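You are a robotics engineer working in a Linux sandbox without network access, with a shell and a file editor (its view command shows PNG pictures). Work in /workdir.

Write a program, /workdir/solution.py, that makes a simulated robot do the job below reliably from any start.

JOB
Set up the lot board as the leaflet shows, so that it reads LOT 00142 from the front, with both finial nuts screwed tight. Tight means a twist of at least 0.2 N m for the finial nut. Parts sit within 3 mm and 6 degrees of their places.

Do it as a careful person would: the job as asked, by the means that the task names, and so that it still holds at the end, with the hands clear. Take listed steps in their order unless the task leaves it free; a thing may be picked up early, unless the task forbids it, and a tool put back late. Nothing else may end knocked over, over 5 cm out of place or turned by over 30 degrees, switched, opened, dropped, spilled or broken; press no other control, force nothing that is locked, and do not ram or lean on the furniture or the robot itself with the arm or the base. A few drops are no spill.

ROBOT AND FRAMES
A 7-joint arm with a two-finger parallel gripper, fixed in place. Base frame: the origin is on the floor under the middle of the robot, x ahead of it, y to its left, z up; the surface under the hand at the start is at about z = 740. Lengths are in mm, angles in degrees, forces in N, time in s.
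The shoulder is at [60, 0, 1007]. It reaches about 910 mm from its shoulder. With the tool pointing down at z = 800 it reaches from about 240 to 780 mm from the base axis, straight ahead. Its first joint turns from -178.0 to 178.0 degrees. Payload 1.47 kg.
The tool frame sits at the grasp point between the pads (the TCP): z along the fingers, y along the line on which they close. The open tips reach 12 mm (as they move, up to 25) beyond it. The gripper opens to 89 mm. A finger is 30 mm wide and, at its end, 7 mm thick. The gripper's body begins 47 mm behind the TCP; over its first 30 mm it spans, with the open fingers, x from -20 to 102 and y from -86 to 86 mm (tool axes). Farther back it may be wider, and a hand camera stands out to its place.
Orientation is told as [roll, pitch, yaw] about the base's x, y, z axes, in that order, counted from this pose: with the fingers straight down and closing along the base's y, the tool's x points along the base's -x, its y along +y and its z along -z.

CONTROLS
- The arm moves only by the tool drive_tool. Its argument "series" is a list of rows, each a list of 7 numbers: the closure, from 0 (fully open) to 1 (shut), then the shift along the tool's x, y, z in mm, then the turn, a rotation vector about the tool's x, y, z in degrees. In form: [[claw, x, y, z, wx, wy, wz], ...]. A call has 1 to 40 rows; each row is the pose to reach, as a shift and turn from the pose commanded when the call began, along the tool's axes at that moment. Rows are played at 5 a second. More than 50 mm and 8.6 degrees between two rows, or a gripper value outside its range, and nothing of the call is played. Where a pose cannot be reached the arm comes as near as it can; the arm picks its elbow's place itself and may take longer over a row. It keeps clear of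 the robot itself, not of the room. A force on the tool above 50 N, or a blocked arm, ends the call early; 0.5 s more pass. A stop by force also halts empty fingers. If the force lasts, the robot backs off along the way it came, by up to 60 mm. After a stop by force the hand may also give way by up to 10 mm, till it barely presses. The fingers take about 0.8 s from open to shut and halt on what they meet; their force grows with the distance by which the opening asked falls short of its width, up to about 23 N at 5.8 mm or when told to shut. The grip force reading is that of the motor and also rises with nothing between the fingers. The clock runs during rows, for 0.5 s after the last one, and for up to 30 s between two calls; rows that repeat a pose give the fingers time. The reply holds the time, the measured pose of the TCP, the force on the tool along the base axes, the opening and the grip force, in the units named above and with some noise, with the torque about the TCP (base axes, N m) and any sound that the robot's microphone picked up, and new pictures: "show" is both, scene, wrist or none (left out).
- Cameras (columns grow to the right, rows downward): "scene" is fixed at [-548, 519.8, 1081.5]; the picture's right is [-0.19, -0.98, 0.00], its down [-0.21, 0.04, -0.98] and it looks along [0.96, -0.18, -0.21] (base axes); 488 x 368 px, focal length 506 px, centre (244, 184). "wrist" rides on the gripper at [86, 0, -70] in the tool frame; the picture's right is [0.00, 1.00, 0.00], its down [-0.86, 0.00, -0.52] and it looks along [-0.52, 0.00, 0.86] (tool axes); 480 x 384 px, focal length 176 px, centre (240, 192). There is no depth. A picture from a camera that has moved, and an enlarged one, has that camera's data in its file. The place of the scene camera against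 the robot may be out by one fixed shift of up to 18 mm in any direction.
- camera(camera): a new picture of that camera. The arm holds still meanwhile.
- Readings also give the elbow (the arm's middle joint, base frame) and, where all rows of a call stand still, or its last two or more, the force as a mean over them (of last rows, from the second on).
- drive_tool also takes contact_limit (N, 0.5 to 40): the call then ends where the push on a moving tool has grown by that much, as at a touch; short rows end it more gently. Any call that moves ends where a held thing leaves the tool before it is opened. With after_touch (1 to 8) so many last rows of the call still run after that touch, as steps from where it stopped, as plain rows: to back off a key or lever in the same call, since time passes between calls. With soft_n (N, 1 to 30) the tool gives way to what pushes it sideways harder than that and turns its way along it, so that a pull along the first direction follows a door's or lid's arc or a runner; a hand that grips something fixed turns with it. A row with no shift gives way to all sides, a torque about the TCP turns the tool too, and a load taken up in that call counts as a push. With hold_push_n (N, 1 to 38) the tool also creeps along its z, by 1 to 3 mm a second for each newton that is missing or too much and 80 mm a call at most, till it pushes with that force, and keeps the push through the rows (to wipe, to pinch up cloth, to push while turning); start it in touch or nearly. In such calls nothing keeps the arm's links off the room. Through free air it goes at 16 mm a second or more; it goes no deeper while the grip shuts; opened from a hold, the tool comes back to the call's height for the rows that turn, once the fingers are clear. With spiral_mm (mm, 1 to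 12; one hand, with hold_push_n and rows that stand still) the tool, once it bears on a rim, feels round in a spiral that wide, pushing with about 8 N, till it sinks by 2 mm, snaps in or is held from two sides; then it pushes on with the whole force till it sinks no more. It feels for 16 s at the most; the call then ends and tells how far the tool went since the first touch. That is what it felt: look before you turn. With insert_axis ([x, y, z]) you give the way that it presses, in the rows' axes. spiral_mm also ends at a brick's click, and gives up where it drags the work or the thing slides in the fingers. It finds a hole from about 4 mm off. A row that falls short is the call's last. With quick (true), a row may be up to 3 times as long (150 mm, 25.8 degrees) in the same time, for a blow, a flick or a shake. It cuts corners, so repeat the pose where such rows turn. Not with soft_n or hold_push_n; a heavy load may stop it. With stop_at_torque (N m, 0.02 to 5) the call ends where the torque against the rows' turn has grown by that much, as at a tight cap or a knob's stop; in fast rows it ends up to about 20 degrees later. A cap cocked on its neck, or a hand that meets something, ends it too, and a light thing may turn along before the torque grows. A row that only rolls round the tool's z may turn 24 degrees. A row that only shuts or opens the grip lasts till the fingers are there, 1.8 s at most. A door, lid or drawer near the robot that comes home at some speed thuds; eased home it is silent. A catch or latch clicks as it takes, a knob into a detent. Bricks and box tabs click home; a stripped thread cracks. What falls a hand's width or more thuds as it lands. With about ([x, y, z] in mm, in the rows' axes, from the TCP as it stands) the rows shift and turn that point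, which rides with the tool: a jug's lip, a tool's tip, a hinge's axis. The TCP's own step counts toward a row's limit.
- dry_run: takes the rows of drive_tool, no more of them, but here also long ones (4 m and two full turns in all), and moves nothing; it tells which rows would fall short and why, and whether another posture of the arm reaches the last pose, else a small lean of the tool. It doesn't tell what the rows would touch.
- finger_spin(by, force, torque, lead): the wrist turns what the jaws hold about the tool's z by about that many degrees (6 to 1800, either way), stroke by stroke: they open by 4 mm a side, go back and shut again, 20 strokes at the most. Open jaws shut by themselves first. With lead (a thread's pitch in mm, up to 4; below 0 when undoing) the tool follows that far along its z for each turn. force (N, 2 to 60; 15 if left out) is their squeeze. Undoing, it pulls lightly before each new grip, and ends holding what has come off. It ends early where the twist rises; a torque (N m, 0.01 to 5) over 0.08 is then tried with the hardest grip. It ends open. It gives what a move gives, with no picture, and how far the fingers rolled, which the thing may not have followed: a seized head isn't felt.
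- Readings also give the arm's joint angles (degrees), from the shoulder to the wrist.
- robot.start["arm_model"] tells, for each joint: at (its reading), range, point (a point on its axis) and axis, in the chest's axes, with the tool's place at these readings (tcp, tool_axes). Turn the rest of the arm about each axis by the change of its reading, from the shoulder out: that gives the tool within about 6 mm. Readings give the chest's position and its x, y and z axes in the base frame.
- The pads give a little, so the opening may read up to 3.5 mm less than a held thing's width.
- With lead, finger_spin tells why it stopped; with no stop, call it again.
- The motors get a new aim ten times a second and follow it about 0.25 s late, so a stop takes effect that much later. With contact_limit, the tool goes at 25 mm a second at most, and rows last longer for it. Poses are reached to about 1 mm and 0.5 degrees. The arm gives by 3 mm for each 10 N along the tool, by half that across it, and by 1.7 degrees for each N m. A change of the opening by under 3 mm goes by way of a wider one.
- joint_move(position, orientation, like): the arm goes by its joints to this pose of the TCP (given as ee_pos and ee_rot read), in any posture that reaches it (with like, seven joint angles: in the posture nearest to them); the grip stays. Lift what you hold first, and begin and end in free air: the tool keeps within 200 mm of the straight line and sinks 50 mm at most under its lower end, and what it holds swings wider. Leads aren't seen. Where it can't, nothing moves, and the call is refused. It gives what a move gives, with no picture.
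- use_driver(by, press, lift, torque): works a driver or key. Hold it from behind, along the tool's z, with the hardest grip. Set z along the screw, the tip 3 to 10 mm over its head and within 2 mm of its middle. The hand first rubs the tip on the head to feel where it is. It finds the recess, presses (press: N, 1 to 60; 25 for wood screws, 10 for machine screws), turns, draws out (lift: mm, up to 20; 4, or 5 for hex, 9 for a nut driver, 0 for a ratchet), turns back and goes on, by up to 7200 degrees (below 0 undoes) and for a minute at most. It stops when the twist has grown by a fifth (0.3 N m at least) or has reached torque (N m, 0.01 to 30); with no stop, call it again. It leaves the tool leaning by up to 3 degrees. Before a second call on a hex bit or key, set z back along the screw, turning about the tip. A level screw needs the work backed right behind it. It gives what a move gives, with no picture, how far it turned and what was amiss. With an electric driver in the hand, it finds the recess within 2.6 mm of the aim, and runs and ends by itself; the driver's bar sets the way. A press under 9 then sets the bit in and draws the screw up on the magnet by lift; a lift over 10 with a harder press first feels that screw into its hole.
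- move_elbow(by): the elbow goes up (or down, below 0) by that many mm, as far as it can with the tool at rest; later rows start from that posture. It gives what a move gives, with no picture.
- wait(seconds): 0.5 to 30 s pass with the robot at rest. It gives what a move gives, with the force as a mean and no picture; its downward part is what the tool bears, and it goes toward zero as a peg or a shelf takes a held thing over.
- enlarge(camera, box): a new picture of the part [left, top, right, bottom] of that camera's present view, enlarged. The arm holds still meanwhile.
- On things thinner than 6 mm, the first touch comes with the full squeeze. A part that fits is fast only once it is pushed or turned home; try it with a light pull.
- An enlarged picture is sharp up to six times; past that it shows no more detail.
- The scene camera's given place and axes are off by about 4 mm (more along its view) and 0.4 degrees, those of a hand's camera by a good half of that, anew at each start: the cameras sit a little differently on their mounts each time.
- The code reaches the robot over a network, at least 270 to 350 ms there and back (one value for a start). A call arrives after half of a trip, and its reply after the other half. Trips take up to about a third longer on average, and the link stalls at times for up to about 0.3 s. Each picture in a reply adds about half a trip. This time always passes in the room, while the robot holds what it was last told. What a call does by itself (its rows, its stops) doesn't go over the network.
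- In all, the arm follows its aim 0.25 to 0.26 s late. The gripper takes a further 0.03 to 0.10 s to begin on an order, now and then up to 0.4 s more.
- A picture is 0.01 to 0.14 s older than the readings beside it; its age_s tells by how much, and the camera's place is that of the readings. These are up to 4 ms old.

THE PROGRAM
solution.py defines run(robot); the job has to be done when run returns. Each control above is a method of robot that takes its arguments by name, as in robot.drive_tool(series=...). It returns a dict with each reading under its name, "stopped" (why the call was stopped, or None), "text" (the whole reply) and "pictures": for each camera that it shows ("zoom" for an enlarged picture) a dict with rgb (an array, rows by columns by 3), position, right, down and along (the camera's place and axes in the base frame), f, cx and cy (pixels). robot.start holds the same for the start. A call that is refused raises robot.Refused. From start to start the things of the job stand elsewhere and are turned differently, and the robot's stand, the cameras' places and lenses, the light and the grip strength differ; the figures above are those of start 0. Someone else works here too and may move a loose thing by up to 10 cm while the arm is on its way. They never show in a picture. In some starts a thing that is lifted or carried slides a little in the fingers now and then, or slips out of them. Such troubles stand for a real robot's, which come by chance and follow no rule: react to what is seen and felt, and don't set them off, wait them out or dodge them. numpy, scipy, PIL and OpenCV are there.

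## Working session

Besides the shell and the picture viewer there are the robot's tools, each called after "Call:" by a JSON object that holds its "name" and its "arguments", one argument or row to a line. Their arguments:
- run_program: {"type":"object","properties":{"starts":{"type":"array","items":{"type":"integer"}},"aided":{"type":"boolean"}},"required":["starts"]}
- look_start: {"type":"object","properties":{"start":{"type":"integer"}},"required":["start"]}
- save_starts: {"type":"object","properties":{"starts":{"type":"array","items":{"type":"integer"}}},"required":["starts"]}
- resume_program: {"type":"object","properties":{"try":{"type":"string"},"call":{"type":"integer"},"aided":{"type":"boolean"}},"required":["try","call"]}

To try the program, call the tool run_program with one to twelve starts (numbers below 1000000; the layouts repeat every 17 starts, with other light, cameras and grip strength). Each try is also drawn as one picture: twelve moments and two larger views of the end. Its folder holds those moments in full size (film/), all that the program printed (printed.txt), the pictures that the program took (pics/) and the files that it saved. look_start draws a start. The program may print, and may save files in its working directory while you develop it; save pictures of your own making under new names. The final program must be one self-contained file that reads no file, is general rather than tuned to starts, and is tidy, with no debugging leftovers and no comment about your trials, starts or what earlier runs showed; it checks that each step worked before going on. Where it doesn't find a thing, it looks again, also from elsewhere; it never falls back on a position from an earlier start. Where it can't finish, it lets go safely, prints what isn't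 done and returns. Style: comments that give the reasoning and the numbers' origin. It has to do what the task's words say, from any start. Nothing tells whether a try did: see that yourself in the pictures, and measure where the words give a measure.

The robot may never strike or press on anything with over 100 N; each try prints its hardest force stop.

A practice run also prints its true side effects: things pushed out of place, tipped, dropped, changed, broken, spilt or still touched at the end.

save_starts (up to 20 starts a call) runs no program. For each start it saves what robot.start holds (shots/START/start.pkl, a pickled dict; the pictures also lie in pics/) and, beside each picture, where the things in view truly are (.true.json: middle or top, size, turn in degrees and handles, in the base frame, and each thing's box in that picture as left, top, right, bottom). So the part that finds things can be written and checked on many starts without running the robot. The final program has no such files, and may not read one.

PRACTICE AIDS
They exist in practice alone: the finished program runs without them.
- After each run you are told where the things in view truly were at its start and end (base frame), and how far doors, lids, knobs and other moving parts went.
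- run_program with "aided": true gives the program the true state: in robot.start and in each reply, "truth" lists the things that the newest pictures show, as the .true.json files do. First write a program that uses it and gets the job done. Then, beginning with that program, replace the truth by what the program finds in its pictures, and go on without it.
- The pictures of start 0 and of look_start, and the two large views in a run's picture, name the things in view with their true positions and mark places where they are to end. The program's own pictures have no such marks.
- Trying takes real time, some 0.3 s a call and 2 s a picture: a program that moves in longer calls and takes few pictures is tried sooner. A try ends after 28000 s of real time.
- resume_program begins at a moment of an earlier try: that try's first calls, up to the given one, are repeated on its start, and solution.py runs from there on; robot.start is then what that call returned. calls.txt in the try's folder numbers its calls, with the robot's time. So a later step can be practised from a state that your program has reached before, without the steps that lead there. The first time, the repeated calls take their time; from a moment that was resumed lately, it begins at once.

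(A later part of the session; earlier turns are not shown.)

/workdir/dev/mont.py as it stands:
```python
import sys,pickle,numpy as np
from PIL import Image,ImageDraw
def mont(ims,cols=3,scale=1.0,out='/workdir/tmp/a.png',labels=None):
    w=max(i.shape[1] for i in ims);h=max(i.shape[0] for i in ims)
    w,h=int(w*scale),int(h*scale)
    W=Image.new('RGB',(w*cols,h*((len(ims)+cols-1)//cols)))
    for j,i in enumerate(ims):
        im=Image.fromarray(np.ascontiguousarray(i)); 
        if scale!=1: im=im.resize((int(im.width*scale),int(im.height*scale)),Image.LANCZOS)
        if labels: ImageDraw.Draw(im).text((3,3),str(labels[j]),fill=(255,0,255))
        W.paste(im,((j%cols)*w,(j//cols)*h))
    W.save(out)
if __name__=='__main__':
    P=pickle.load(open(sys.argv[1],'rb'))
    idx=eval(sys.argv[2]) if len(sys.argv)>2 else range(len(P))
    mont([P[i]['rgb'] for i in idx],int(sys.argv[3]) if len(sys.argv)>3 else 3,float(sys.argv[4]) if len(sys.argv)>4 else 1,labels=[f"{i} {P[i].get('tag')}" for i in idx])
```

View /workdir/runs/042_start72/film.png

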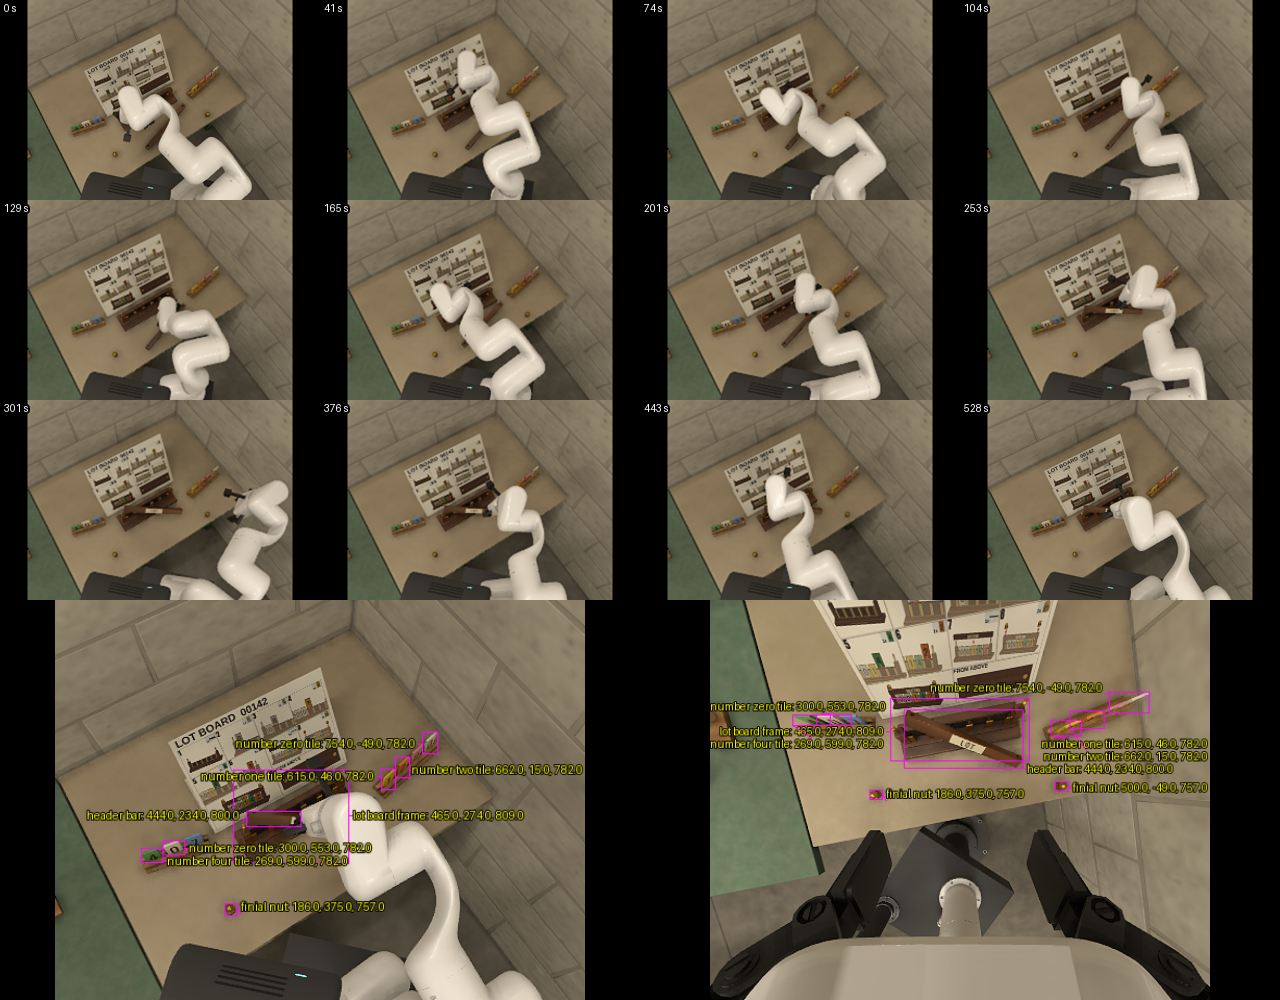

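```bash
cd /workdir && sed -n 1,420p dev/p1_see.py
```

```text
"""Sets up the lot board: tiles 0 0 1 4 2, the header bar, then both finial nuts.

Everything is found with the wrist camera: colour templates give a rough place, and
fitting a thing's edges gives the exact one. Lengths are in mm, angles in degrees.
A pose is a 4 x 4 matrix. A thing's own frame has its origin in the middle of its
foot, x along it (to the right as one reads it), z up, and its front towards -y.
"""
from contextlib import suppress

import cv2
import numpy as np
from scipy.optimize import differential_evolution, least_squares
from scipy.spatial.transform import Rotation

# ---------------------------------------------------------------- the job's parts
NUMBER = "00142"
TABLE = 740.0                    # height of the table, as the task gives it

# Sizes measured on the parts.
TILE_W, TILE_T, TILE_H = 40.0, 6.0, 72.0
HOLDER_PITCH, HOLDER_FLOOR, HOLDER_TOP = 56.0, 6.0, 24.0
BASE_TOP, SLOT_PITCH, SLOT_FLOOR, SLOT_MOUTH = 13.0, 50.0, 24.0, 72.0
STUD_X, POST_TOP, STUD_TOP = 142.0, 98.0, 139.0
BAR_L, BAR_T, BAR_H = 312.0, 22.0, 28.0
NUT_D, NUT_H = 26.0, 34.0
SHEET_W, SHEET_H, SHEET_LEAN = 420.0, 297.0, 27.0   # the leaflet: A3, leaning back

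# The leaflet gives each digit a colour; 0 is white. These are the range of hue and the least
# strength in the plane of log(red/green) and log(green/blue), seen from the table's colour.
# The ranges allow for over-exposure, which clips the red; the woods are paler than 1 and 2.
TILE_HUES = {"1": (77, 110, 0.58), "2": (33, 75, 0.36), "4": (135, 172, 0.22),
             "7": (-150, -108, 0.3), "9": (-72, -20, 0.22)}

# The middle lines of the digits' strokes on a tile's front, as x and z. Digits sit 1.5 mm
# below the tile's middle, which tells even a 0's top from its foot.
STROKES = {"0": [(-7.5, 22), (-7.5, 47), (-4, 52), (4, 52), (7.5, 47), (7.5, 22), (4, 17), (-4, 17), (-7.5, 22)],
           "1": [(-7, 48), (1, 52), (1, 16)],
           "2": [(-7, 45), (-5, 51), (4, 52), (7, 44), (-6, 17), (8, 17)],
           "4": [(9, 27), (-8, 27), (3, 52), (4, 16)]}


# ---------------------------------------------------------------- geometry
def pose(xyz=(0, 0, 0), yaw=0.0, pitch=0.0, roll=0.0):
    T = np.eye(4)
    T[:3, :3] = Rotation.from_euler("xyz", [roll, pitch, yaw], degrees=True).as_matrix()
    T[:3, 3] = xyz
    return T


def shift(x=0.0, y=0.0, z=0.0):
    return pose((x, y, z))


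def nudge(six):
    """The pose made by three shifts and a rotation vector."""
    T = np.eye(4)
    T[:3, :3] = Rotation.from_rotvec(six[3:], degrees=True).as_matrix()
    T[:3, 3] = six[:3]
    return T


def six_of(T):
    return np.r_[T[:3, 3], Rotation.from_matrix(T[:3, :3]).as_rotvec(degrees=True)]


def inv(T):
    return np.linalg.inv(T)


def apply(T, points):
    return np.asarray(points, float) @ T[:3, :3].T + T[:3, 3]


def wrap(angle):
    return (angle + 180.0) % 360.0 - 180.0


def yaw_of(T):
    """Taken from the y axis, which stays level when a hand or a part leans."""
    return np.degrees(np.arctan2(-T[0, 1], T[1, 1]))


def gap(A, B):
    return np.linalg.norm(A[:3, 3] - B[:3, 3])


def lattice(xs, ys, zs):
    return np.stack(np.meshgrid(xs, ys, zs, indexing="ij"), -1).reshape(-1, 3).astype(float)


def box(x, y, z):
    """Low and high corner; a single number stands for the range from -n to n."""
    return np.array([(-v, v) if np.isscalar(v) else sorted(v) for v in (x, y, z)], float).T


def corners(low_high):
    return lattice(*low_high.T)


def hidden(points, boxes, eye):
    """Which points have one of the boxes between them and the eye."""
    ray = eye - points
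    ray[np.abs(ray) < 1e-6] = 1e-6
    out = np.zeros(len(points), bool)
    for low, high in boxes:
        a, b = (low + 0.05 - points) / ray, (high - 0.05 - points) / ray
        enter, leave = np.minimum(a, b).max(1), np.maximum(a, b).min(1)
        out |= (leave > enter) & (leave > 0) & (enter < 1)
    return out


class Shape:
    """Boxes, upright rods (x, y, radius, z0, z1), level rings and balls (x, y, z, radius).

    covers are boxes that only hide; hull is points that span the shape.
    """

    def __init__(self, boxes=(), rods=(), rings=(), balls=(), covers=(), hull=None, spacing=4.0):
        self.boxes, self.rods, self.rings, self.balls = [*boxes, *covers], rods, rings, balls
        self.hull = np.vstack([corners(b) for b in boxes] if hull is None else hull)
        self.points, self.tangents = [np.zeros((0, 3))], [np.zeros((0, 3))]
        for low, high in boxes:
            for axis in range(3):
                count = max(2, round((high[axis] - low[axis]) / spacing))
                along = low[axis] + (np.arange(count) + 0.5) / count * (high[axis] - low[axis])
                edge = lattice(*[along if k == axis else (low[k], high[k]) for k in range(3)])
                self.points.append(edge)
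                self.tangents.append(np.tile(np.eye(3)[axis], (len(edge), 1)))

    def outline(self, eye):
        """The points on edges that show from the eye, and each edge's direction."""
        points, tangents = list(self.points), list(self.tangents)
        turn = np.radians(np.arange(0, 360, 10))[:, None]
        ex, ey, ez = np.eye(3)
        circles = [(np.array([x, y, z]), r, ex, ey) for x, y, z, r in self.rings]
        for *centre, r in self.balls:
            view = eye - centre
            sine = r / np.linalg.norm(view)
            view = view * sine / r
            u = np.cross(view, ey) / np.linalg.norm(np.cross(view, ey))
            circles.append((centre + view * r * sine, r * np.sqrt(1 - sine ** 2), u, np.cross(view, u)))
        for centre, r, u, v in circles:
            points.append(centre + r * (np.cos(turn) * u + np.sin(turn) * v))
            tangents.append(np.cos(turn) * v - np.sin(turn) * u)
        for x, y, r, z0, z1 in self.rods:
            side = np.cross(eye - (x, y, 0), ez)
            for sign in (-1, 1):
                points.append(lattice([x], [y], np.linspace(z0, z1, 10))
                              + sign * r * side / max(np.linalg.norm(side), 1e-6))
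                tangents.append(np.tile(ez, (10, 1)))
        points, tangents = np.vstack(points), np.vstack(tangents)
        seen = ~hidden(points, self.boxes, eye)
        ray = (eye - points) / np.linalg.norm(eye - points, axis=1, keepdims=True)
        for *centre, r in self.balls:
            ahead = ((centre - points) * ray).sum(1)
            miss = np.linalg.norm(centre - points - ahead[:, None] * ray, axis=1)
            seen &= (ahead < 0) | (miss > r - 0.1)
        for x, y, r, z0, z1 in self.rods:
            probe = points + ray
            seen &= ((np.hypot(probe[:, 0] - x, probe[:, 1] - y) > r - 0.05)
                     | (probe[:, 2] > z1) | (probe[:, 2] < z0 - 2))
        return points[seen], tangents[seen]


def tile_box(x=0.0, z=0.0):
    return box((x - TILE_W / 2, x + TILE_W / 2), TILE_T / 2, (z, z + TILE_H))


def slot_x(slot):
    return (slot - 2) * SLOT_PITCH


def frame_shape(filled=(), bar=False):
    """The frame with tiles in some slots, and perhaps with the header bar on.

    The sizes are those at which its rounded edges show. Tiles and bar have play, so
    they only hide what is behind them.
    """
    boxes = [box(164.7, 47.7, (0, 13.6)), box(154.8, 18.2, (13.6, 25.7)), box(131, (3.5, 8.5), (25.7, 67))]
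    for x in (-STUD_X, STUD_X):
        boxes.append(box((x - 10.7, x + 10.7), 10.4, (25.7, 97)))
    for x in slot_x(np.arange(6) - 0.5):        # the brass strips flare forward at the top
        boxes.append(box((x - 8.1, x + 8.1), (-7, -3.3), (25.7, 65)))
        boxes.append(box((x - 8.1, x + 8.1), (-8.9, -5.2), (69, 70)))
    covers = [tile_box(slot_x(slot), SLOT_FLOOR) for slot in filled]
    if bar:
        covers.append(box(BAR_L / 2 + 1, BAR_T / 2 + 1, (POST_TOP - 1, POST_TOP + BAR_H)))
    return Shape(boxes, covers=covers)


def holder_length(places):
    return places * HOLDER_PITCH + 8


def holder_shape(places, tile_xs=()):
    half = holder_length(places) / 2
    boxes = [box(half, 25, (0, HOLDER_FLOOR))]
    boxes += [box(half, (side * 3.5, side * 16), (HOLDER_FLOOR, HOLDER_TOP)) for side in (-1, 1)]
    return Shape(boxes + [tile_box(x, HOLDER_FLOOR) for x in tile_xs])


TILE = Shape([tile_box()], spacing=1.5)
BAR = Shape([box(BAR_L / 2, BAR_T / 2, (0, BAR_H))],
            rings=[(x, 0, z, 5) for x in (-STUD_X, STUD_X) for z in (0, BAR_H)])
NUT = Shape(rods=[(0, 0, 12.8, 2, 14)], rings=[(0, 0, 1.4, 12.5), (0, 0, 16.2, 12.5)],
            balls=[(0, 0, 23.3, 11.3)],
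            hull=[apply(pose(yaw=yaw), [(12, 0, 0), (12.8, 0, 15.5), (11, 0, 26), (8, 0, 31.3), (3, 0, 34.2)])
                  for yaw in range(0, 360, 30)])


def tip_reach(opening):
    """How far the fingertips lie beyond the TCP: 24.5 mm when near shut, 12 when open."""
    return np.interp(opening, [30, 50, 70, 89], [24.5, 23, 19, 12])


def hand_boxes(opening):
    """Fingers, knuckles and palm in the tool frame, as far as the camera sees them."""
    tip, half = tip_reach(opening), opening / 2
    boxes = [box(40, 75, (-120, -47))]
    for side in (-1, 1):
        boxes.append(box(17, (side * (half - 0.5), side * (half + 11)), (-50, tip + 1.5)))
        boxes.append(box(22, (side * (half + 1), side * (half + 24)), (-50, tip - 28)))
        boxes.append(box(22, (side * 12, side * (half + 55)), (-60, tip - 52)))
    return boxes


# ---------------------------------------------------------------- pictures
def ramp(value, zero, one):
    return np.clip((value - zero) / (one - zero), 0, 1)


# How much a colour (brightness, red over green, green over blue, each as a logarithm
# and less the table's) looks like a material. Each ramp lies between the values
# measured on that material and on the one most like it.
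MATERIALS = {
    "table": lambda l, a, b: ramp(np.hypot(a, b), 0.09, 0.05),
    "dark wood": lambda l, a, b: (ramp(a, 0.05, 0.11) * ramp(b, 0.2, 0.13) * ramp(b, -0.2, -0.13)),
    "light wood": lambda l, a, b: (ramp(a, 0.07, 0.12) * ramp(b, 0.11, 0.18) * ramp(b, 0.45, 0.35)),
    "brass": lambda l, a, b: ramp(b, 0.28, 0.42) * ramp(a, -0.1, 0.0) * ramp(a, 0.38, 0.28),
    "paper": lambda l, a, b: (ramp(b, -0.02, -0.06) * ramp(l, -0.45, -0.25)
                              * ramp(np.hypot(a, b), 0.3, 0.22) * ramp(a, 0.06, 0.02)),
}


def tile_colour(digit):
    if digit == "0":
        return MATERIALS["paper"]
    low, high, least = TILE_HUES[digit]

    def likeness(l, a, b):
        hue = np.degrees(np.arctan2(b, a))
        return ramp(np.minimum(hue - low, high - hue), -2, 2) * ramp(np.hypot(a, b) - least, -0.04, 0.04)
    return likeness


MATERIALS.update({digit: tile_colour(digit) for digit in ["0", *TILE_HUES]})


class Optics:
    """What is learnt about this camera: its error on the mount and the table's tint in it."""

    def __init__(self):
        self.mount = np.zeros(6)
        self.tint = None


class View:
    """One wrist picture, with the hand's pose and opening at that time."""

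    def __init__(self, picture, tool, opening, optics):
        self.tool, self.optics = tool, optics
        self.f, self.centre = picture["f"], np.array([picture["cx"], picture["cy"]])
        self.given = np.eye(4)
        self.given[:3] = np.column_stack([picture[k] for k in ("right", "down", "along", "position")])
        logs = np.log(cv2.GaussianBlur(picture["rgb"].astype(np.float32), (0, 0), 0.7) + 8)
        self.colour = np.dstack([logs.mean(2), logs[..., 0] - logs[..., 1], logs[..., 1] - logs[..., 2]])
        self.size = np.array(self.colour.shape[1::-1])
        self.screens = [(tool, hand_boxes(opening))]        # poses and boxes that block the view

    def camera(self, mount=None):
        return self.given @ nudge(self.optics.mount if mount is None else mount)

    def eye(self):
        return self.camera()[:3, 3]

    def project(self, points, mount=None):
        """Pixels and depths."""
        local = apply(inv(self.camera(mount)), points)
        return self.centre + self.f * local[:, :2] / np.maximum(local[:, 2:], 1.0), local[:, 2]

    def shows(self, points, margin=2):
        """Which points lie in the picture and not behind the hand."""
        pixels, depth = self.project(points)
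        seen = (depth > 20) & (pixels > margin).all(1) & (pixels < self.size - margin).all(1)
        for T, boxes in self.screens:
            seen[seen] = ~hidden(apply(inv(T), points[seen]), boxes, apply(inv(T), self.eye()))
        return seen

    def sample(self, pixels):
        """Colours at a 2-D array of pixel positions (a pixel's middle is at .5)."""
        pixels = (pixels - 0.5).astype(np.float32)
        return cv2.remap(self.colour, pixels[..., 0], pixels[..., 1], cv2.INTER_LINEAR,
                         borderMode=cv2.BORDER_REPLICATE)

    def colours(self, points):
        """Colours at these points less the table's, whose brightness varies by picture."""
        thin = self.colour[::4, ::4].reshape(-1, 3)
        table = np.linalg.norm(thin[:, 1:] - self.optics.tint[1:], axis=1) < 0.04
        level = np.median(thin[table, 0]) if table.mean() > 0.03 else self.optics.tint[0]
        pixels = self.project(points)[0]
        padded = np.resize(pixels, (len(pixels) // 1000 + 1, 1000, 2))   # remap wants a sheet
        return self.sample(padded).reshape(-1, 3)[:len(pixels)] - [level, *self.optics.tint[1:]]


def table_tint(colours):
    """The commonest tan among these colours; floor, walls and paper are all greyer."""
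    tan = colours[(colours[:, 2] > 0.08) & (colours[:, 2] < 0.45) & (colours[:, 0] > 4.2)]
    if len(tan) < 20:
        return np.median(colours, 0)
    tint = np.percentile(tan, [50, 70], axis=0)[[0, 0, 1], [0, 1, 2]]
    for _ in range(6):
        distance = np.linalg.norm(tan[:, 1:] - tint[1:], axis=1)
        tint = np.median(tan[distance <= max(0.035, distance.min())], 0)
    return tint


def likeness(views, points, *materials):
    """For each material how much each point looks like it, over the views; NaN if unseen."""
    total, count = np.zeros((len(materials), len(points))), np.zeros(len(points))
    for view in views:
        seen = view.shows(points)
        if seen.any():
            colours = view.colours(points[seen]).T
            total[:, seen] += [MATERIALS[name](*colours) for name in materials]
            count += seen
    return total / np.where(count > 0, count, np.nan)


def share(views, points, material):
    """The share of the points seen that look like the material; 0 if few are seen."""
    values = likeness(views, points, material)[0]
    return np.nanmean(values) if np.isfinite(values).mean() > 0.25 else 0.0


# ---------------------------------------------------------------- exact places: edges
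def find_edges(view, shape, T, reach):
    """For each outline point in view, the nearest clear edge within reach (mm) across it."""
    points, tangents = shape.outline(apply(inv(T), view.eye()))
    world = apply(T, points)
    pixels, depth = view.project(world)
    along = view.project(apply(T, points + tangents))[0] - pixels
    length = np.linalg.norm(along, axis=1)
    keep = view.shows(world, margin=4) & (length * depth / view.f > 0.25)    # not seen end on
    if not keep.any():
        return None
    points, pixels, scale = points[keep], pixels[keep], depth[keep] / view.f
    along = along[keep] / length[keep, None]
    across = along[:, ::-1] * [-1, 1]
    radius = np.clip(reach / scale, 2, 40)[:, None]
    steps = np.arange(-np.ceil(radius.max()) - 1.5, np.ceil(radius.max()) + 1.6, 0.5)
    line = pixels[:, None] + across[:, None] * steps[:, None]
    profile = np.mean([view.sample(line + k * along[:, None]) for k in (-1.5, 0, 1.5)], 0)
    # Shadows change only the brightness, so a change of colour counts for more.
    slope = np.linalg.norm((profile[:, 2:] - profile[:, :-2]) * [1, 2, 2], axis=2)
    before, here, after = slope[:, :-2], slope[:, 1:-1], slope[:, 2:]
    steps = steps[2:-2]
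    peak = (here >= before) & (here > after) & (here > 0.035) & (np.abs(steps) <= radius)
    score = peak * np.minimum(here, 0.25) * np.exp(-(steps / radius) ** 2)
    pick = np.arange(len(score)), score.argmax(1)
    bend = np.minimum(before[pick] - 2 * here[pick] + after[pick], -1e-6)
    offset = steps[pick[1]] + 0.25 * (before[pick] - after[pick]) / bend
    return dict(view=view, points=points, found=score[pick] > 0, across=across, scale=scale,
                target=pixels + across * offset[:, None])


ON_TABLE, UPRIGHT, SLIDING, LOOSE = (0, 1, 5), (0, 1), (2,), range(6)      # free parts of a nudge


def fit(views, shape, T, free=ON_TABLE, reaches=(5, 3, 2, 1), calibrate=False):
    """Moves the pose until the shape's edges lie on the pictures' edges.

    Returns the pose and its support: the share of the outline that has an edge right on
    it. As a long thing fits its own long edges anywhere, each free shift gets its own share
    and their geometric mean counts. With calibrate, the camera's error on its mount is solved for as well.
    """
    optics, free = views[0].optics, list(free)
    for reach in reaches:
        matches = [m for m in (find_edges(view, shape, T, reach) for view in views) if m]
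        if sum(m["found"].sum() for m in matches) < 8:
            return T, 0.0
        found = np.concatenate([m["found"] for m in matches])

        def unpack(x):
            step = np.zeros(6)
            step[free] = x[:len(free)]
            return T @ nudge(step), optics.mount + (x[len(free):] if calibrate else 0)

        def misses(moved, mount=None):
            return np.concatenate([((m["view"].project(apply(moved, m["points"]), mount)[0] - m["target"])
                                    * m["across"]).sum(1) * m["scale"] for m in matches])

        def costs(x):
            # Weak pulls keep what the pictures don't fix; the mount is good to
            # some 3 mm and 0.3 degrees.
            moved, mount = unpack(x)
            return np.r_[misses(moved, mount)[found], 0.05 * x, mount * [0.1, 0.1, 0.1, 1, 1, 1] * calibrate]

        T, optics.mount = unpack(least_squares(costs, np.zeros(len(free) + 6 * calibrate), loss="cauchy",
                                               f_scale=reach / 4, max_nfev=15).x)
    left = misses(T)
    close = found & (np.abs(left) < np.maximum(0.6, 0.8 * np.concatenate([m["scale"] for m in matches])))
    weights = [(misses(T @ shift(*np.eye(3)[k])) - left) ** 2 + 1e-9 for k in free if k < 3]
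    shares = [np.average(close, weights=w) for w in weights]
    return T, np.prod(shares) ** (1 / len(shares))


def fit_near(views, shape, T, free, reaches, xs=(0,), ys=(0,), zs=(0,)):
    """The best fit from several starts, since parallel edges can catch a single one."""
    return max((fit(views, shape, T @ shift(*start), free, reaches) for start in lattice(xs, ys, zs)),
               key=lambda result: result[1])
```

```bash
cd /workdir && sed -n 420,816p dev/p1_see.py
```

```text
               key=lambda result: result[1])


def hole_centre(view, T):
    """The point, within 5 mm of T, round which the colours change in rings; None if there is none.

    A chamfered hole shows several rims, 4 to 6 mm from its middle, and a fit of one circle
    would catch different ones on different sides.
    """
    ticks = np.arange(-12, 12.05, 0.1)
    points = apply(T, lattice(ticks, ticks, [0]))
    patch = view.colours(points).reshape(len(ticks), -1, 3).astype(np.float32)
    radius = np.hypot(*np.meshgrid(ticks, ticks))
    rings = [np.float32(abs(radius - r) < 0.15) for r in np.arange(3.8, 6.2, 0.3)]
    means = [cv2.filter2D(patch, -1, ring / ring.sum()) for ring in rings]
    contrast = np.sqrt((np.diff(means, axis=0) ** 2).sum((0, 3))) * (radius < 5)
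    return points[contrast.argmax()] if contrast.max() > 0.3 else None      # holes 0.5 up, wood 0.1


def stud_centre(view, T):
    """The middle of the brightest brass near T; None if that isn't a stud's top.

    The flat top has 27 square mm; where no light glances off it, the whole stud's 50 look alike.
    """
    disc = lattice(*[np.arange(-7, 7.1, 0.2)] * 2, [0])
    disc = disc[np.hypot(*disc.T[:2]) < 7]
    for _ in range(5):
        light, _, yellow = view.colours(apply(T, disc)).T
        brass = np.maximum(ramp(yellow, 0.18, 0.3), ramp(light - np.median(light), 0.5, 0.65))   # glare bleaches it
        if (brass > 0.5).sum() < 100:
            return None
        weights = brass * ramp(light - np.percentile(light[brass > 0.5], 80), -0.3, -0.15)
        T = T @ shift(*weights @ disc / weights.sum())
    return T[:3, 3] if 18 < weights.sum() * 0.2 ** 2 < 60 else None


# ---------------------------------------------------------------- rough places: colour
CELL = 3.0      # mm; a quarter of the narrowest band that a template tests


class Plan:
    """A square of the table as seen from above."""

    def __init__(self, views, middle, half):
        self.views = views
        self.axis = np.arange(-half, half + 1, CELL)
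        self.cells = lattice(middle[0] + self.axis, middle[1] + self.axis, [TABLE])
        self.taken = np.zeros(len(self.cells), bool)

    def maps(self, height, *materials):
        values = np.nan_to_num(likeness(self.views, self.cells + [0, 0, height], *materials))
        values[:, self.taken] = 0
        return values.reshape(len(materials), len(self.axis), -1).astype(np.float32)

    def take(self, T, x, y):
        """Leaves a rectangle that is already explained out of later searches."""
        low, high = box(x, y, 1e3)
        local = apply(inv(T), self.cells)
        self.taken |= ((local > low) & (local < high)).all(1)

    def match(self, terms, size, yaws, count=3):
        """The best few places as (score, pose).

        A term is (map, region, weight): the map's mean over the region, which is a
        test of a thing's own x and y.
        """
        ticks = np.arange(-np.ceil(size / CELL), np.ceil(size / CELL) + 1) * CELL
        cells = lattice(ticks, ticks, [0])
        best = np.full(terms[0][0].shape, -np.inf)
        best_yaw = np.zeros_like(best)
        for yaw in yaws:
            x, y, _ = apply(pose(yaw=-yaw), cells).T
            score = 0
            for values, region, weight in terms:
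                kernel = region(x, y).reshape(len(ticks), -1).astype(np.float32)
                score = score + weight * cv2.filter2D(values, -1, kernel / kernel.sum(),
                                                      borderType=cv2.BORDER_CONSTANT)
            best_yaw[score > best] = yaw
            best = np.maximum(best, score)
        best, found = best.ravel(), []
        for _ in range(count):
            k = best.argmax()
            found.append((best[k], pose(self.cells[k], best_yaw.flat[k])))
            best[np.linalg.norm(self.cells - self.cells[k], axis=1) < max(25, size / 5)] = -np.inf
        return found

    def match_slab(self, values, length, width, count=3):
        """An oblong of one material with none of it at its sides or ends.

        The bands start 9 mm out, as side faces show there when seen at a slant.
        """
        a, b = length / 2, width / 2
        terms = [(values, lambda x, y: (abs(x) < a) & (abs(y) < b), 1.0),
                 (values, lambda x, y: (abs(x) < a) & (abs(abs(y) - b - 15) < 6), -0.7),
                 (values, lambda x, y: (abs(abs(x) - a - 12) < 9) & (abs(y) < b), -0.3)]
        return self.match(terms, np.hypot(a + 22, b + 22), np.arange(0, 180, 2.5), count)


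ROUGH = (9, 6, 4, 3, 2)     # edge reaches from a template's place, which is good to some 8 mm
ABOUT_TURN = pose(yaw=180)
END_OVER_END = pose((0, 0, TILE_H), pitch=180)


def best_fit(views, shape, candidates, least_score, free=ON_TABLE):
    """Of the template matches, the one whose edges fit best; None if none does."""
    fits = [(*fit(views, shape, T, free, ROUGH), score) for score, T in candidates
            if score > least_score]
    fits = [(support + score, T) for T, support, score in fits if support > 0.3]
    return max(fits, key=lambda pair: pair[0])[1] if fits else None


def find_frame(plan, shape):
    """The frame's pose. Its front is the side that has the brass strips."""
    T = best_fit(plan.views, shape, plan.match_slab(plan.maps(10, "dark wood")[0], 330, 96), 0.45)
    if T is None:
        return None
    return max((fit(plan.views, shape, T @ turn, reaches=(3, 2))[0] for turn in (np.eye(4), ABOUT_TURN)),
               key=lambda T: front_brass(plan.views, T))


def front_brass(views, T):
    tops = lattice(np.add.outer(slot_x(np.arange(6) - 0.5), [-4, 0, 4]).ravel(), [-7], [SLOT_MOUTH])
    return share(views, apply(T, tops), "brass")


def find_leaflet(plan):
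    """The pose of the sheet's lower edge, where paper meets table over 420 mm."""
    paper, table = plan.maps(0, "paper", "table")
    half = SHEET_W / 2
    terms = [(paper, lambda x, y: (abs(x) < half) & (abs(y - 9) < 9), 1.0),
             (paper, lambda x, y: (abs(x) < half) & (abs(y + 9) < 9), -1.0),
             (paper, lambda x, y: (abs(abs(x) - half - 20) < 15) & (abs(y - 9) < 9), -0.5),
             (plan.maps(0, "dark wood")[0], lambda x, y: (abs(x) < half) & (abs(y - 80) < 40), 1.0)]
    score, T = plan.match(terms, half + 40, np.arange(0, 360, 3), 1)[0]
    return T if score > 0.45 else None


def find_table_edge(plan):
    """The pose of the table's near edge, the longest straight one, with y pointing onto the table."""
    table = likeness(plan.views, plan.cells, "table")[0].reshape(len(plan.axis), -1)
    slope = np.nan_to_num(np.stack(np.gradient(table), -1)).reshape(-1, 2)
    edge = np.linalg.norm(slope, axis=1) > 0.1

    def straightness(yaw):
        inward = pose(yaw=yaw)[:2, 1]
        votes, at = np.histogram(plan.cells[edge, :2] @ inward, np.arange(0, 450, 2 * CELL),
                                 weights=slope[edge] @ inward)
        return votes.max(), yaw, at[votes.argmax()]

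    _, yaw, near = max(straightness(yaw) for yaw in np.arange(0, 360, 0.5))
    return pose(yaw=yaw) @ shift(0, near, TABLE)


def find_walls(plan, edge, things):
    """Poses of the walls at the table's ends, with y pointing into the wall.

    An end is the first line across the table, beyond the things on it, at which the colour
    changes; a wall is grey beyond it.
    """
    walls = []
    for side in (-1, 1):
        last = max(side * apply(inv(edge), things)[:, 0])
        strip = apply(edge, lattice(side * (last + np.arange(0, 400, 2)), np.arange(20, 400, 5), [0]))
        colours = np.full((len(strip), 3), np.nan)
        for view in sorted(plan.views, key=lambda view: view.shows(strip).sum()):
            colours[view.shows(strip)] = view.colours(strip)[view.shows(strip)]
        colours = colours.reshape(200, -1, 3)
        steps = colours[4:] - colours[:-4]
        rows = np.flatnonzero(np.isfinite(steps[..., 0]).sum(1) > 12)
        change = np.linalg.norm(np.nanmedian(steps[rows], 1), axis=1)
        for row in rows[change > 0.1][:1]:      # bare table gives 0.04 at most, an end 0.18 or more
            if np.hypot(*np.nanmedian(colours[row + 4:row + 30], (0, 1))[1:]) < 0.16:
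                walls.append(edge @ pose((side * (last + 2 * row + 8), 0, 0), -90 * side))
    return walls


def find_bar(plan):
    """The header bar's pose, which end is which not yet known."""
    wood = plan.maps(BAR_H / 2, "dark wood")[0]
    return best_fit(plan.views, BAR, plan.match_slab(wood, BAR_L, BAR_T), 0.4)


def find_nuts(plan):
    """Brass dots with table around them, which the frame's and the leaflet's brass lacks."""
    brass, table = plan.maps(NUT_H / 2, "brass", "table")
    terms = [(brass, lambda x, y: np.hypot(x, y) < 11, 1.0),
             (table, lambda x, y: abs(np.hypot(x, y) - 27) < 5, 0.6),
             (brass, lambda x, y: abs(np.hypot(x, y) - 27) < 5, -1.0)]
    return [T for score, T in plan.match(terms, 33, [0], 2) if score > 1.15]      # full marks: 1.6


def read_tiles(views, T, places):
    """The tiles that stand in a holder, as (digit, x), told by the colour of their tops."""
    half = holder_length(places) / 2
    xs = np.arange(-half - 10, half + 11)
    digits = ["0", *TILE_HUES]
    tops = apply(T, lattice(xs, [0], [HOLDER_FLOOR + TILE_H - 1.5]))
    values = likeness(views, tops, *digits)
    values[1:] = np.fmax(values[1:], likeness(views, tops - [0, 0, 10], *TILE_HUES))    # faces don't glare
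    inside, beside = np.ones(41), np.r_[np.ones(6), np.zeros(41), np.ones(6)]
    seen = np.maximum(np.convolve(np.isfinite(values[0]), inside, "same"), 25)   # part may be hidden
    scores = np.array([np.convolve(row, inside, "same") / seen - np.convolve(row, beside, "same") / 60
                       for row in np.nan_to_num(values)]) * (np.abs(xs) < half - 20)
    tiles = []
    while scores.max() > 0.45:
        row, k = np.unravel_index(scores.argmax(), scores.shape)
        tiles.append((digits[row], xs[k]))
        scores[:, np.abs(xs - xs[k]) < TILE_W] = 0
    return sorted(tiles, key=lambda tile: tile[1])


def fit_holder(views, T, places, tile_xs=None):
    """A holder's pose, support and tiles. Its many parallel edges call for several starts."""
    if tile_xs is None:
        tile_xs = (np.arange(places) - (places - 1) / 2) * HOLDER_PITCH
    starts = [T @ pose((0, y, 0), yaw) for y in (-7, 0, 7) for yaw in (-2, 2)]
    T, support = max((fit(views, holder_shape(places, tile_xs), start, reaches=(6, 4, 2))
                      for start in starts), key=lambda result: result[1])
    return T, support, read_tiles(views, T, places)


def find_holders(plan, count=2):
    """The holders as (pose, places, tiles); the set has one for three tiles and one for four."""
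    holders = []
    for _ in range(count):
        wood = plan.maps(HOLDER_TOP / 2, "light wood", *TILE_HUES)
        wood = np.minimum(wood[0] + 0.5 * wood[1:].sum(0), 1)       # tiles hide part of the wood
        # The short template also fits inside the long holder, so length earns a bonus.
        score, T, places = max(((*plan.match_slab(wood, holder_length(places), 44, 1)[0], places)
                                for places in (3, 4)), key=lambda c: c[0] + 0.04 * c[2])
        if score > 0.35:
            T, _, tiles = fit_holder(plan.views, T, places)
            plan.take(T, holder_length(places) / 2 + 10, 35)
            holders.append((T, places, tiles))
    return holders


def face_brightness(view, T, xs, y, zs):
    """Brightness over the face of a thing that the view sees, and whether that is its front."""
    front = apply(inv(T), view.eye())[1] < 0
    points = apply(T, lattice(xs, [-y if front else y], zs))
    return view.colours(points)[view.shows(points), 0], front


def tile_facing(view, T):
    """The tile's pose, turned if need be so that its digit is on the front; None if unclear."""
    light, front = face_brightness(view, T, np.arange(-15, 16), TILE_T / 2, np.arange(26, 60))
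    if len(light) < 500:
        return None
    ink = np.mean(light < np.percentile(light, 80) - 0.5)       # a digit inks a sixth or so
    note('ink', round(ink, 3), front)
    if 0.02 < ink < 0.05:
        return None
    return T if (ink >= 0.05) == front else T @ ABOUT_TURN


def bar_facing(view, T):
    """The bar's pose, turned so that the pale LOT plate is on its front; None if unclear."""
    zs = np.arange(8, 21)
    middle, front = face_brightness(view, T, np.arange(-32, 33), BAR_T / 2, zs)
    flanks, _ = face_brightness(view, T, np.r_[-75:-50, 50:75], BAR_T / 2, zs)
    if len(middle) < 400 or len(flanks) < 200:
        return None
    paler = np.percentile(middle, 70) - np.percentile(flanks, 70)
    note('paler', round(paler, 3), front)
    if 0.2 < paler < 0.35:
        return None
    return T if (paler >= 0.35) == front else T @ ABOUT_TURN


def letters_upright(view, T):
    """Whether the word on the bar's front is the right way up; None if no word shows there.

    The stem of the L lies 15.1 mm from the middle of the O, the stem of the T only 13.4.
    """
    xs = np.arange(-21, 21, 0.2)
    points = apply(T, lattice(xs, [-BAR_T / 2], np.arange(10, 18)))
    light = np.median(view.colours(points)[:, 0].reshape(len(xs), -1), 1)
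    inks = ramp(light - np.median(light), -0.15, -0.45) * (abs(xs - [[-14], [0], [14]]) < 7)
    note('  letters', inks.sum(1) * 0.2, inks @ xs / (inks.sum(1) + 1e-9))
    if not view.shows(points).all() or inks.sum(1).min() < 4:       # a stem covers 10 samples
        return None
    left, middle, right = inks @ xs / inks.sum(1)
    return middle - left > right - middle if abs(right - left - 28.5) < 1.5 else None


def stroke_ink(view, T, digit):
    """How much darker than the rest of the tile's front the digit's strokes are."""
    line = np.array([(x, -TILE_T / 2, z) for x, z in STROKES[digit]])
    line = apply(T, np.linspace(line[:-1], line[1:], 10).reshape(-1, 3))
    face = apply(T, lattice(np.arange(-15, 16), [-TILE_T / 2], np.arange(14, 58)))
    return np.percentile(view.colours(face)[:, 0], 70) - view.colours(line)[:, 0].mean()


# ---------------------------------------------------------------- parts that lie anyhow
COMPASS = np.array([pose(yaw=yaw)[:2, 0] for yaw in range(0, 360, 20)]).T
# Points 1 mm apart in what the pads can bear on.
CORES = {TILE: lattice(np.arange(-19.5, 20), np.arange(-2.5, 3), np.arange(0.5, TILE_H)),
         NUT: lattice(np.arange(-12.5, 13), np.arange(-1.5, 2), np.arange(1.5, 16))}


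def find_patches(view, material, middle, half, step):
    """The patches of a material as they show against the table, each as points, largest first."""
    ticks = np.arange(-half, half, step)
    cells = lattice(middle[0] + ticks, middle[1] + ticks, [TABLE])
    mask = np.uint8(likeness([view], cells, material)[0] > 0.5).reshape(len(ticks), -1)
    count, labels = cv2.connectedComponents(cv2.morphologyEx(mask, cv2.MORPH_OPEN, np.ones((3, 3))))
    return sorted((cells[labels.ravel() == k] for k in range(1, count)), key=len, reverse=True)


def silhouette_poses(views, shape, material, near):
    """Poses that explain a part's silhouettes, each taken as its extent in 18 directions."""
    patches = [(view.eye(), find_patches(view, material, near, 100, 1)) for view in views]
    extents = [(eye, (found[0][:, :2] @ COMPASS).max(0) + 0.5) for eye, found in patches if found]
    if len(extents) < 2:
        return []
    centre = (shape.hull.min(0) + shape.hull.max(0)) / 2

    def placed(step, start):
        return start @ nudge(step) @ shift(*-centre)

    def misses(step, start):
        points = apply(placed(step, start), shape.hull)
        cast = [eye + (points - eye) * (eye[2] - TABLE) / (eye[2] - points[:, 2:]) for eye, _ in extents]
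        return np.r_[np.ravel([(c[:, :2] @ COMPASS).max(0) - e for c, (_, e) in zip(cast, extents)]),
                     5 * min(0, points[:, 2].min() - TABLE), 0.01 * step]

    starts = [pose(near + [0, 0, 15], yaw, 0, roll) for yaw in range(0, 360, 45) for roll in (15, 60, 90)]
    solved = sorted(((least_squares(misses, np.zeros(6), args=(start,), loss="soft_l1", max_nfev=25), start)
                     for start in starts), key=lambda pair: pair[0].cost)
    return [placed(result.x, start) for result, start in solved[:5]]


def fit_loose(views, shape, material, near):
    """The pose of a part near a point on the table, whichever way up it is; None if it isn't there."""
    fits = [fit(views, shape, T, LOOSE, (3, 2, 1)) for T in silhouette_poses(views, shape, material, near)]
    # One that stands on or beside something may show little but its top.
    plan = Plan(views, near, 120)
    top, length, width = (TILE_H - 1, TILE_W, TILE_T) if shape is TILE else (NUT_H - 11, 20, 20)
    for height in (0, HOLDER_FLOOR, BASE_TOP, SLOT_FLOOR):
        _, T = plan.match_slab(plan.maps(height + top, material)[0], length, width, 1)[0]
        T = fit_near(views, shape, shift(z=height) @ T, ON_TABLE, (4, 2), (-3, 3), (-2, 2))[0]
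        fits.append(fit(views, shape, T, LOOSE, (2, 1)))
    for T, support in sorted(fits, key=lambda result: -result[1]):
        body = apply(T, CORES[shape])
        colour = share(views, body[np.argsort(body[:, 2])[-500:]], material)       # shade tints its sides
        note('  loose', apply(T, shape.hull.mean(0)), T[2, :3], support, colour)
        if support > 0.55 and colour > 0.4:     # other things give a support of 0.3 at most
            return T
    return None


def bar_middle(views, near):
    """The pose of the bar's middle, at any height and slope, as the colours tell it; not its roll."""
    half, along = 402, np.r_[-150:-45:10, 50:155:10]        # the plate is left out, being pale
    maps = [np.subtract(*Plan([view], near, half).maps(0, "dark wood", "table")) for view in views]
    inside, beside = lattice(along, [-7, 7], [0]), lattice(along, [-28, 28], [0])
    beyond = lattice([-175, -168, 168, 175], [-7, 0, 7], [0])
    probes = np.vstack([inside, beside, beyond])
    weights = np.repeat([1, -0.3, -0.5], [len(inside), len(beside), len(beyond)])

    def misfit(guesses):
        turns = Rotation.from_euler("yz", guesses[:2:-1].T, degrees=True).as_matrix()
        points, total = probes @ turns.transpose(0, 2, 1) + guesses[:3].T[:, None], 0
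        for view, wood in zip(views, maps):
            eye = view.eye() - near
            cast = eye[:2] + (points[..., :2] - eye[:2]) * eye[2] / (eye[2] - points[..., 2:])
            cells = np.clip(np.rint((cast + half) / CELL).astype(int), 0, len(wood) - 1)
            total -= wood[cells[..., 0], cells[..., 1]] @ weights
        return total + 3 * np.maximum(0, BAR_T / 2 - 3 - points[:, :len(inside), 2].min(1))     # not in the table

    ranges = [(-160, 160), (-160, 160), (8, 130), (-20, 200), (-30, 30)]       # x, y, height, yaw, slope
    best = differential_evolution(misfit, ranges, strategy="rand1bin", maxiter=300, popsize=60, seed=0,
                                  polish=False, updating="deferred", vectorized=True)
    return pose(near + best.x[:3], *best.x[3:])


def fit_loose_bar(views, middle):
    """The bar's pose, up to the half turns that only its plate tells; None if it isn't there."""
    fits = [fit_near(views, BAR, middle @ pose(roll=roll) @ shift(z=-BAR_H / 2), LOOSE, (6, 4, 2, 1), (-5, 5))
            for roll in range(0, 180, 30)]
    T, support = max(fits, key=lambda result: result[1])
    colour = share(views, apply(middle, lattice(np.r_[-150:-50:4, 50:150:4], [0], [0])), "dark wood")
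    note('  loose bar', apply(T, (0, 0, 14)), T[2, :3], six_of(inv(middle) @ T @ shift(z=14)), np.array([f[1] for f in fits]), colour)
    return T if support > 0.45 and colour > 0.4 else None


def rested(T, shape):
    """The pose set square, and on the table, where it is that within what pictures can tell."""
    axis = np.argmax(np.abs(T[2, :3]))
    up = T[:3, axis] * np.sign(T[2, axis])
    about = shift(*apply(T, shape.hull).mean(0))
    square = about @ nudge(np.r_[0, 0, 0, np.degrees(np.cross(up, (0, 0, 1)))]) @ inv(about) @ T
    if up[2] < np.cos(np.radians(5)) or np.abs(apply(square - T, shape.hull)).max() > 3:
        return T
    height = apply(square, shape.hull)[:, 2].min() - TABLE
    return shift(z=-height) @ square if height < 3 else square
```

```bash
cd /workdir && cat dev/t21.py; cat dev/util.py | head -80; cat runs/042_start72/calls.txt | sed -n 95,135p | cut -c1-150
```

```text
"""offline: fit_loose_bar on the examine views of a run; usage t21.py RUN"""
import sys,re,time,ast
from t20 import *
S=module(); S.note=lambda *a:print(*[np.round(x,2) if isinstance(x,(np.ndarray,float)) else x for x in a])
np.set_printoptions(suppress=True,linewidth=200)
def cases(run):
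    V=run_views(S,run); L=open(f'/workdir/runs/{run}/log.txt').read()
    f=eval(re.search(r'calibrate 0 (\[.*?\])',L).group(1)); j=S.Job.__new__(S.Job)
    j.frame=S.pose(f[:3],f[3]); j.walls=[]; j.bar_on=False; j.nuts=[]; j.bar=S.bar_part(j.frame); j.arm=types.SimpleNamespace(load=None)
    l=eval(re.search(r'leaflet (\[.*?\])',L).group(1)); j.leaflet=S.pose(l[:3],l[3])
    h=ast.literal_eval('['+re.search(r'holders (.*)',L).group(1).replace(') (','),(')+']'); j.holders=[(S.pose(p[:3],p[3]),n,t) for p,n,t in h]
    high=[i for i,v in enumerate(V) if abs(v.eye()[2]-1140)<8 and abs(v.f-301.7)<2]
    runs=np.split(high,np.flatnonzero(np.diff(high)>1)+1)
    for r in runs:
        if len(r)<4: continue
        vs=[j.screened(V[i],j.bar) for i in r[:4]]
        p=[p for p in S.find_patches(vs[0],'dark wood',vs[0].eye(),300,2) if .1<4*len(p)/9420<2]
        yield vs[1:],p[0].mean(0)
if __name__=='__main__':
    ims=[]
    for run in sys.argv[1:]:
      for d in sorted(glob.glob('/workdir/runs/'+run+'*')):
        for vs,near in cases(d.split('/')[-1]):
            t=time.time(); T=S.fit_loose_bar(vs,S.bar_middle(vs[:3],near))
            tr=[x for v in vs for x in (v.e['truth'] or []) if 'header' in x['name']]
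            print(d[-8:],round(time.time()-t,1),'s',tr and (tr[0]['centre'],tr[0]['yaw']), T is not None and S.yaw_of(T))
            ims+=[draw(S,v,[(S.BAR,T)] if T is not None else []) for v in vs]
    mont(ims[-12:],3,1 if len(ims)<10 else .8)
import glob,json,os,pickle,numpy as np
from PIL import Image
from mont import mont
def load(run,skip_scene=True):
    out=[]
    d=(glob.glob(f'/workdir/runs/{run}') or glob.glob(f'/workdir/runs/{run}*'))[0]
    for f in sorted(glob.glob(d+'/pics/*.png'),key=lambda f:int(os.path.basename(f).split('_')[0])):
        if skip_scene and 'scene' in f: continue
        c=json.load(open(f[:-4]+'.json'))
        for k in ('position','right','down','along'): c[k]=np.array(c[k],float)
        c['rgb']=np.array(Image.open(f).convert('RGB')); c['tag']=os.path.basename(f)[:-4]
        out.append(c)
    return out
import cv2
from scipy.spatial.transform import Rotation as Rot
def Rz(a): return Rot.from_euler('z',a,degrees=True).as_matrix()
def proj(c,P):
    d=np.asarray(P,float)-c['position']; z=d@c['along']
    return np.stack([c['cx']+c['f']*(d@c['right'])/z,c['cy']+c['f']*(d@c['down'])/z],-1)
def ortho(c,o,ax,ay,xr,yr,s,grid=10):
    xs=np.arange(xr[0],xr[1],1/s); ys=np.arange(yr[1],yr[0],-1/s)
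    P=o+xs[None,:,None]*ax+ys[:,None,None]*ay
    uv=proj(c,P).astype(np.float32)-0.5
    im=cv2.remap(c['rgb'],uv[...,0],uv[...,1],cv2.INTER_CUBIC)
    im=(255*(im/255.)**0.7).astype(np.uint8)
    for x in range(int(np.ceil(xr[0]/grid))*grid,int(xr[1]),grid):
        u=int((x-xr[0])*s); im[::6,u]=(0,255,255); cv2.putText(im,str(x),(u+1,10),0,0.35,(0,255,0))
    for y in range(int(np.ceil(yr[0]/grid))*grid,int(yr[1]),grid):
        v=min(int((yr[1]-y)*s),im.shape[0]-1); im[v,::6]=(0,255,255); cv2.putText(im,str(y),(1,v-1),0,0.35,(0,255,0))
    return im
def truth(start):
    T={}
    for c in ('scene','wrist'):
        for t in json.load(open(f'/workdir/shots/{start%17}/pics/000_{c}.true.json'))['things']:
            T[(t['name'],tuple(t['centre']))]=t
    out={}
    for t in T.values(): out.setdefault(t['name'].replace('number ','').replace(' tile','').replace('lot board ','').replace('finial ','').replace(' bar',''),[]).append((np.array(t['centre']),t['yaw']))
    return out
SURV=[(s,f'008_start{s}/') for s in (0,1,2)]+[(s,f'009_start{s}/') for s in (20,21,22,23,24,25,26,27,28,30,32,33)]
def views_of(S,pics,optics=None,opening=89):
    optics=optics or S.Optics()
    MOUNT=np.eye(4); MOUNT[:3]=np.c_[[0,1,0],[-.8563,0,-.5166],[-.5166,0,.8563],[86,0,-70]]
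    V=[]
    for c in pics:
        v=S.View(c,np.eye(4),opening,optics); v=S.View(c,v.given@np.linalg.inv(MOUNT),opening,optics); v.rgb=c['rgb']; V.append(v)
    return V
def draw(S,v,items):
    im=(255*(v.rgb/255.)**.8).astype(np.uint8)
    for shape,T in items:
        P,_=shape.outline(S.apply(S.inv(T),v.eye())); W=S.apply(T,P); W=W[v.shows(W)]
        for u,w in v.project(W)[0]: im[int(w),int(u)]=(0,255,255); im[int(w)-1,int(u)]=(0,0,255)
    return im
def run_views(S,run):
    """all zoom views of a run with the dumped tool poses"""
    d=glob.glob(f'/workdir/runs/{run}*')[0]
    D=pickle.load(open(glob.glob(d+'/**/dump.pkl',recursive=True)[0],'rb'))
    P=[c for c in load(os.path.basename(d)) if 'zoom' in c['tag']]
    o=S.Optics(); o.mount=D[-1]['mount'].copy(); o.tint=D[-1]['tint']
    V=[]
    for c,e in zip(P,D):
        v=S.View(c,e['tool'],e['opening'],o); v.rgb=c['rgb']; v.tag=c['tag']; v.e=e; V.append(v)
    return V
def recal(S,run):
    V=run_views(S,run); s=int(run.split('start')[1].strip('/')); T=truth(s); F=S.pose((*T['frame'][0][0][:2],740),T['frame'][0][1])
    n=[i for i,v in enumerate(V) if abs(v.tool[2,3]-1170)>3 and abs(v.tool[2,3]-1200)>3][0]
    V[0].optics.mount=np.zeros(6)
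    F,sup=S.fit(V[n:n+8],S.frame_shape(),F,reaches=(6,5,4,3,2,1.5,1),calibrate=True)
    return V,F,T,n+8
95 223.7 s drive_tool
96 225.8 s drive_tool
97 228.0 s drive_tool
98 230.1 s drive_tool
99 232.1 s drive_tool
100 232.4 s enlarge
101 234.6 s drive_tool
102 234.9 s enlarge
103 237.9 s drive_tool
104 238.3 s enlarge
105 240.2 s drive_tool
106 240.6 s enlarge
107 243.2 s drive_tool
108 243.6 s enlarge
109 246.7 s drive_tool
110 247.1 s enlarge
111 249.6 s drive_tool
112 250.0 s enlarge
113 252.5 s drive_tool
114 252.9 s enlarge
115 257.4 s drive_tool
116 257.8 s enlarge
117 261.3 s drive_tool
118 261.6 s enlarge
119 265.8 s drive_tool
120 266.1 s enlarge
121 268.6 s drive_tool
122 268.9 s enlarge
123 271.9 s drive_tool
124 272.3 s enlarge
125 275.2 s drive_tool
126 275.6 s enlarge
127 278.1 s drive_tool
128 278.4 s enlarge
129 280.6 s drive_tool
130 280.9 s enlarge
131 285.4 s drive_tool
132 285.8 s enlarge
133 288.6 s drive_tool
134 289.0 s enlarge
135 294.1 s drive_tool
```

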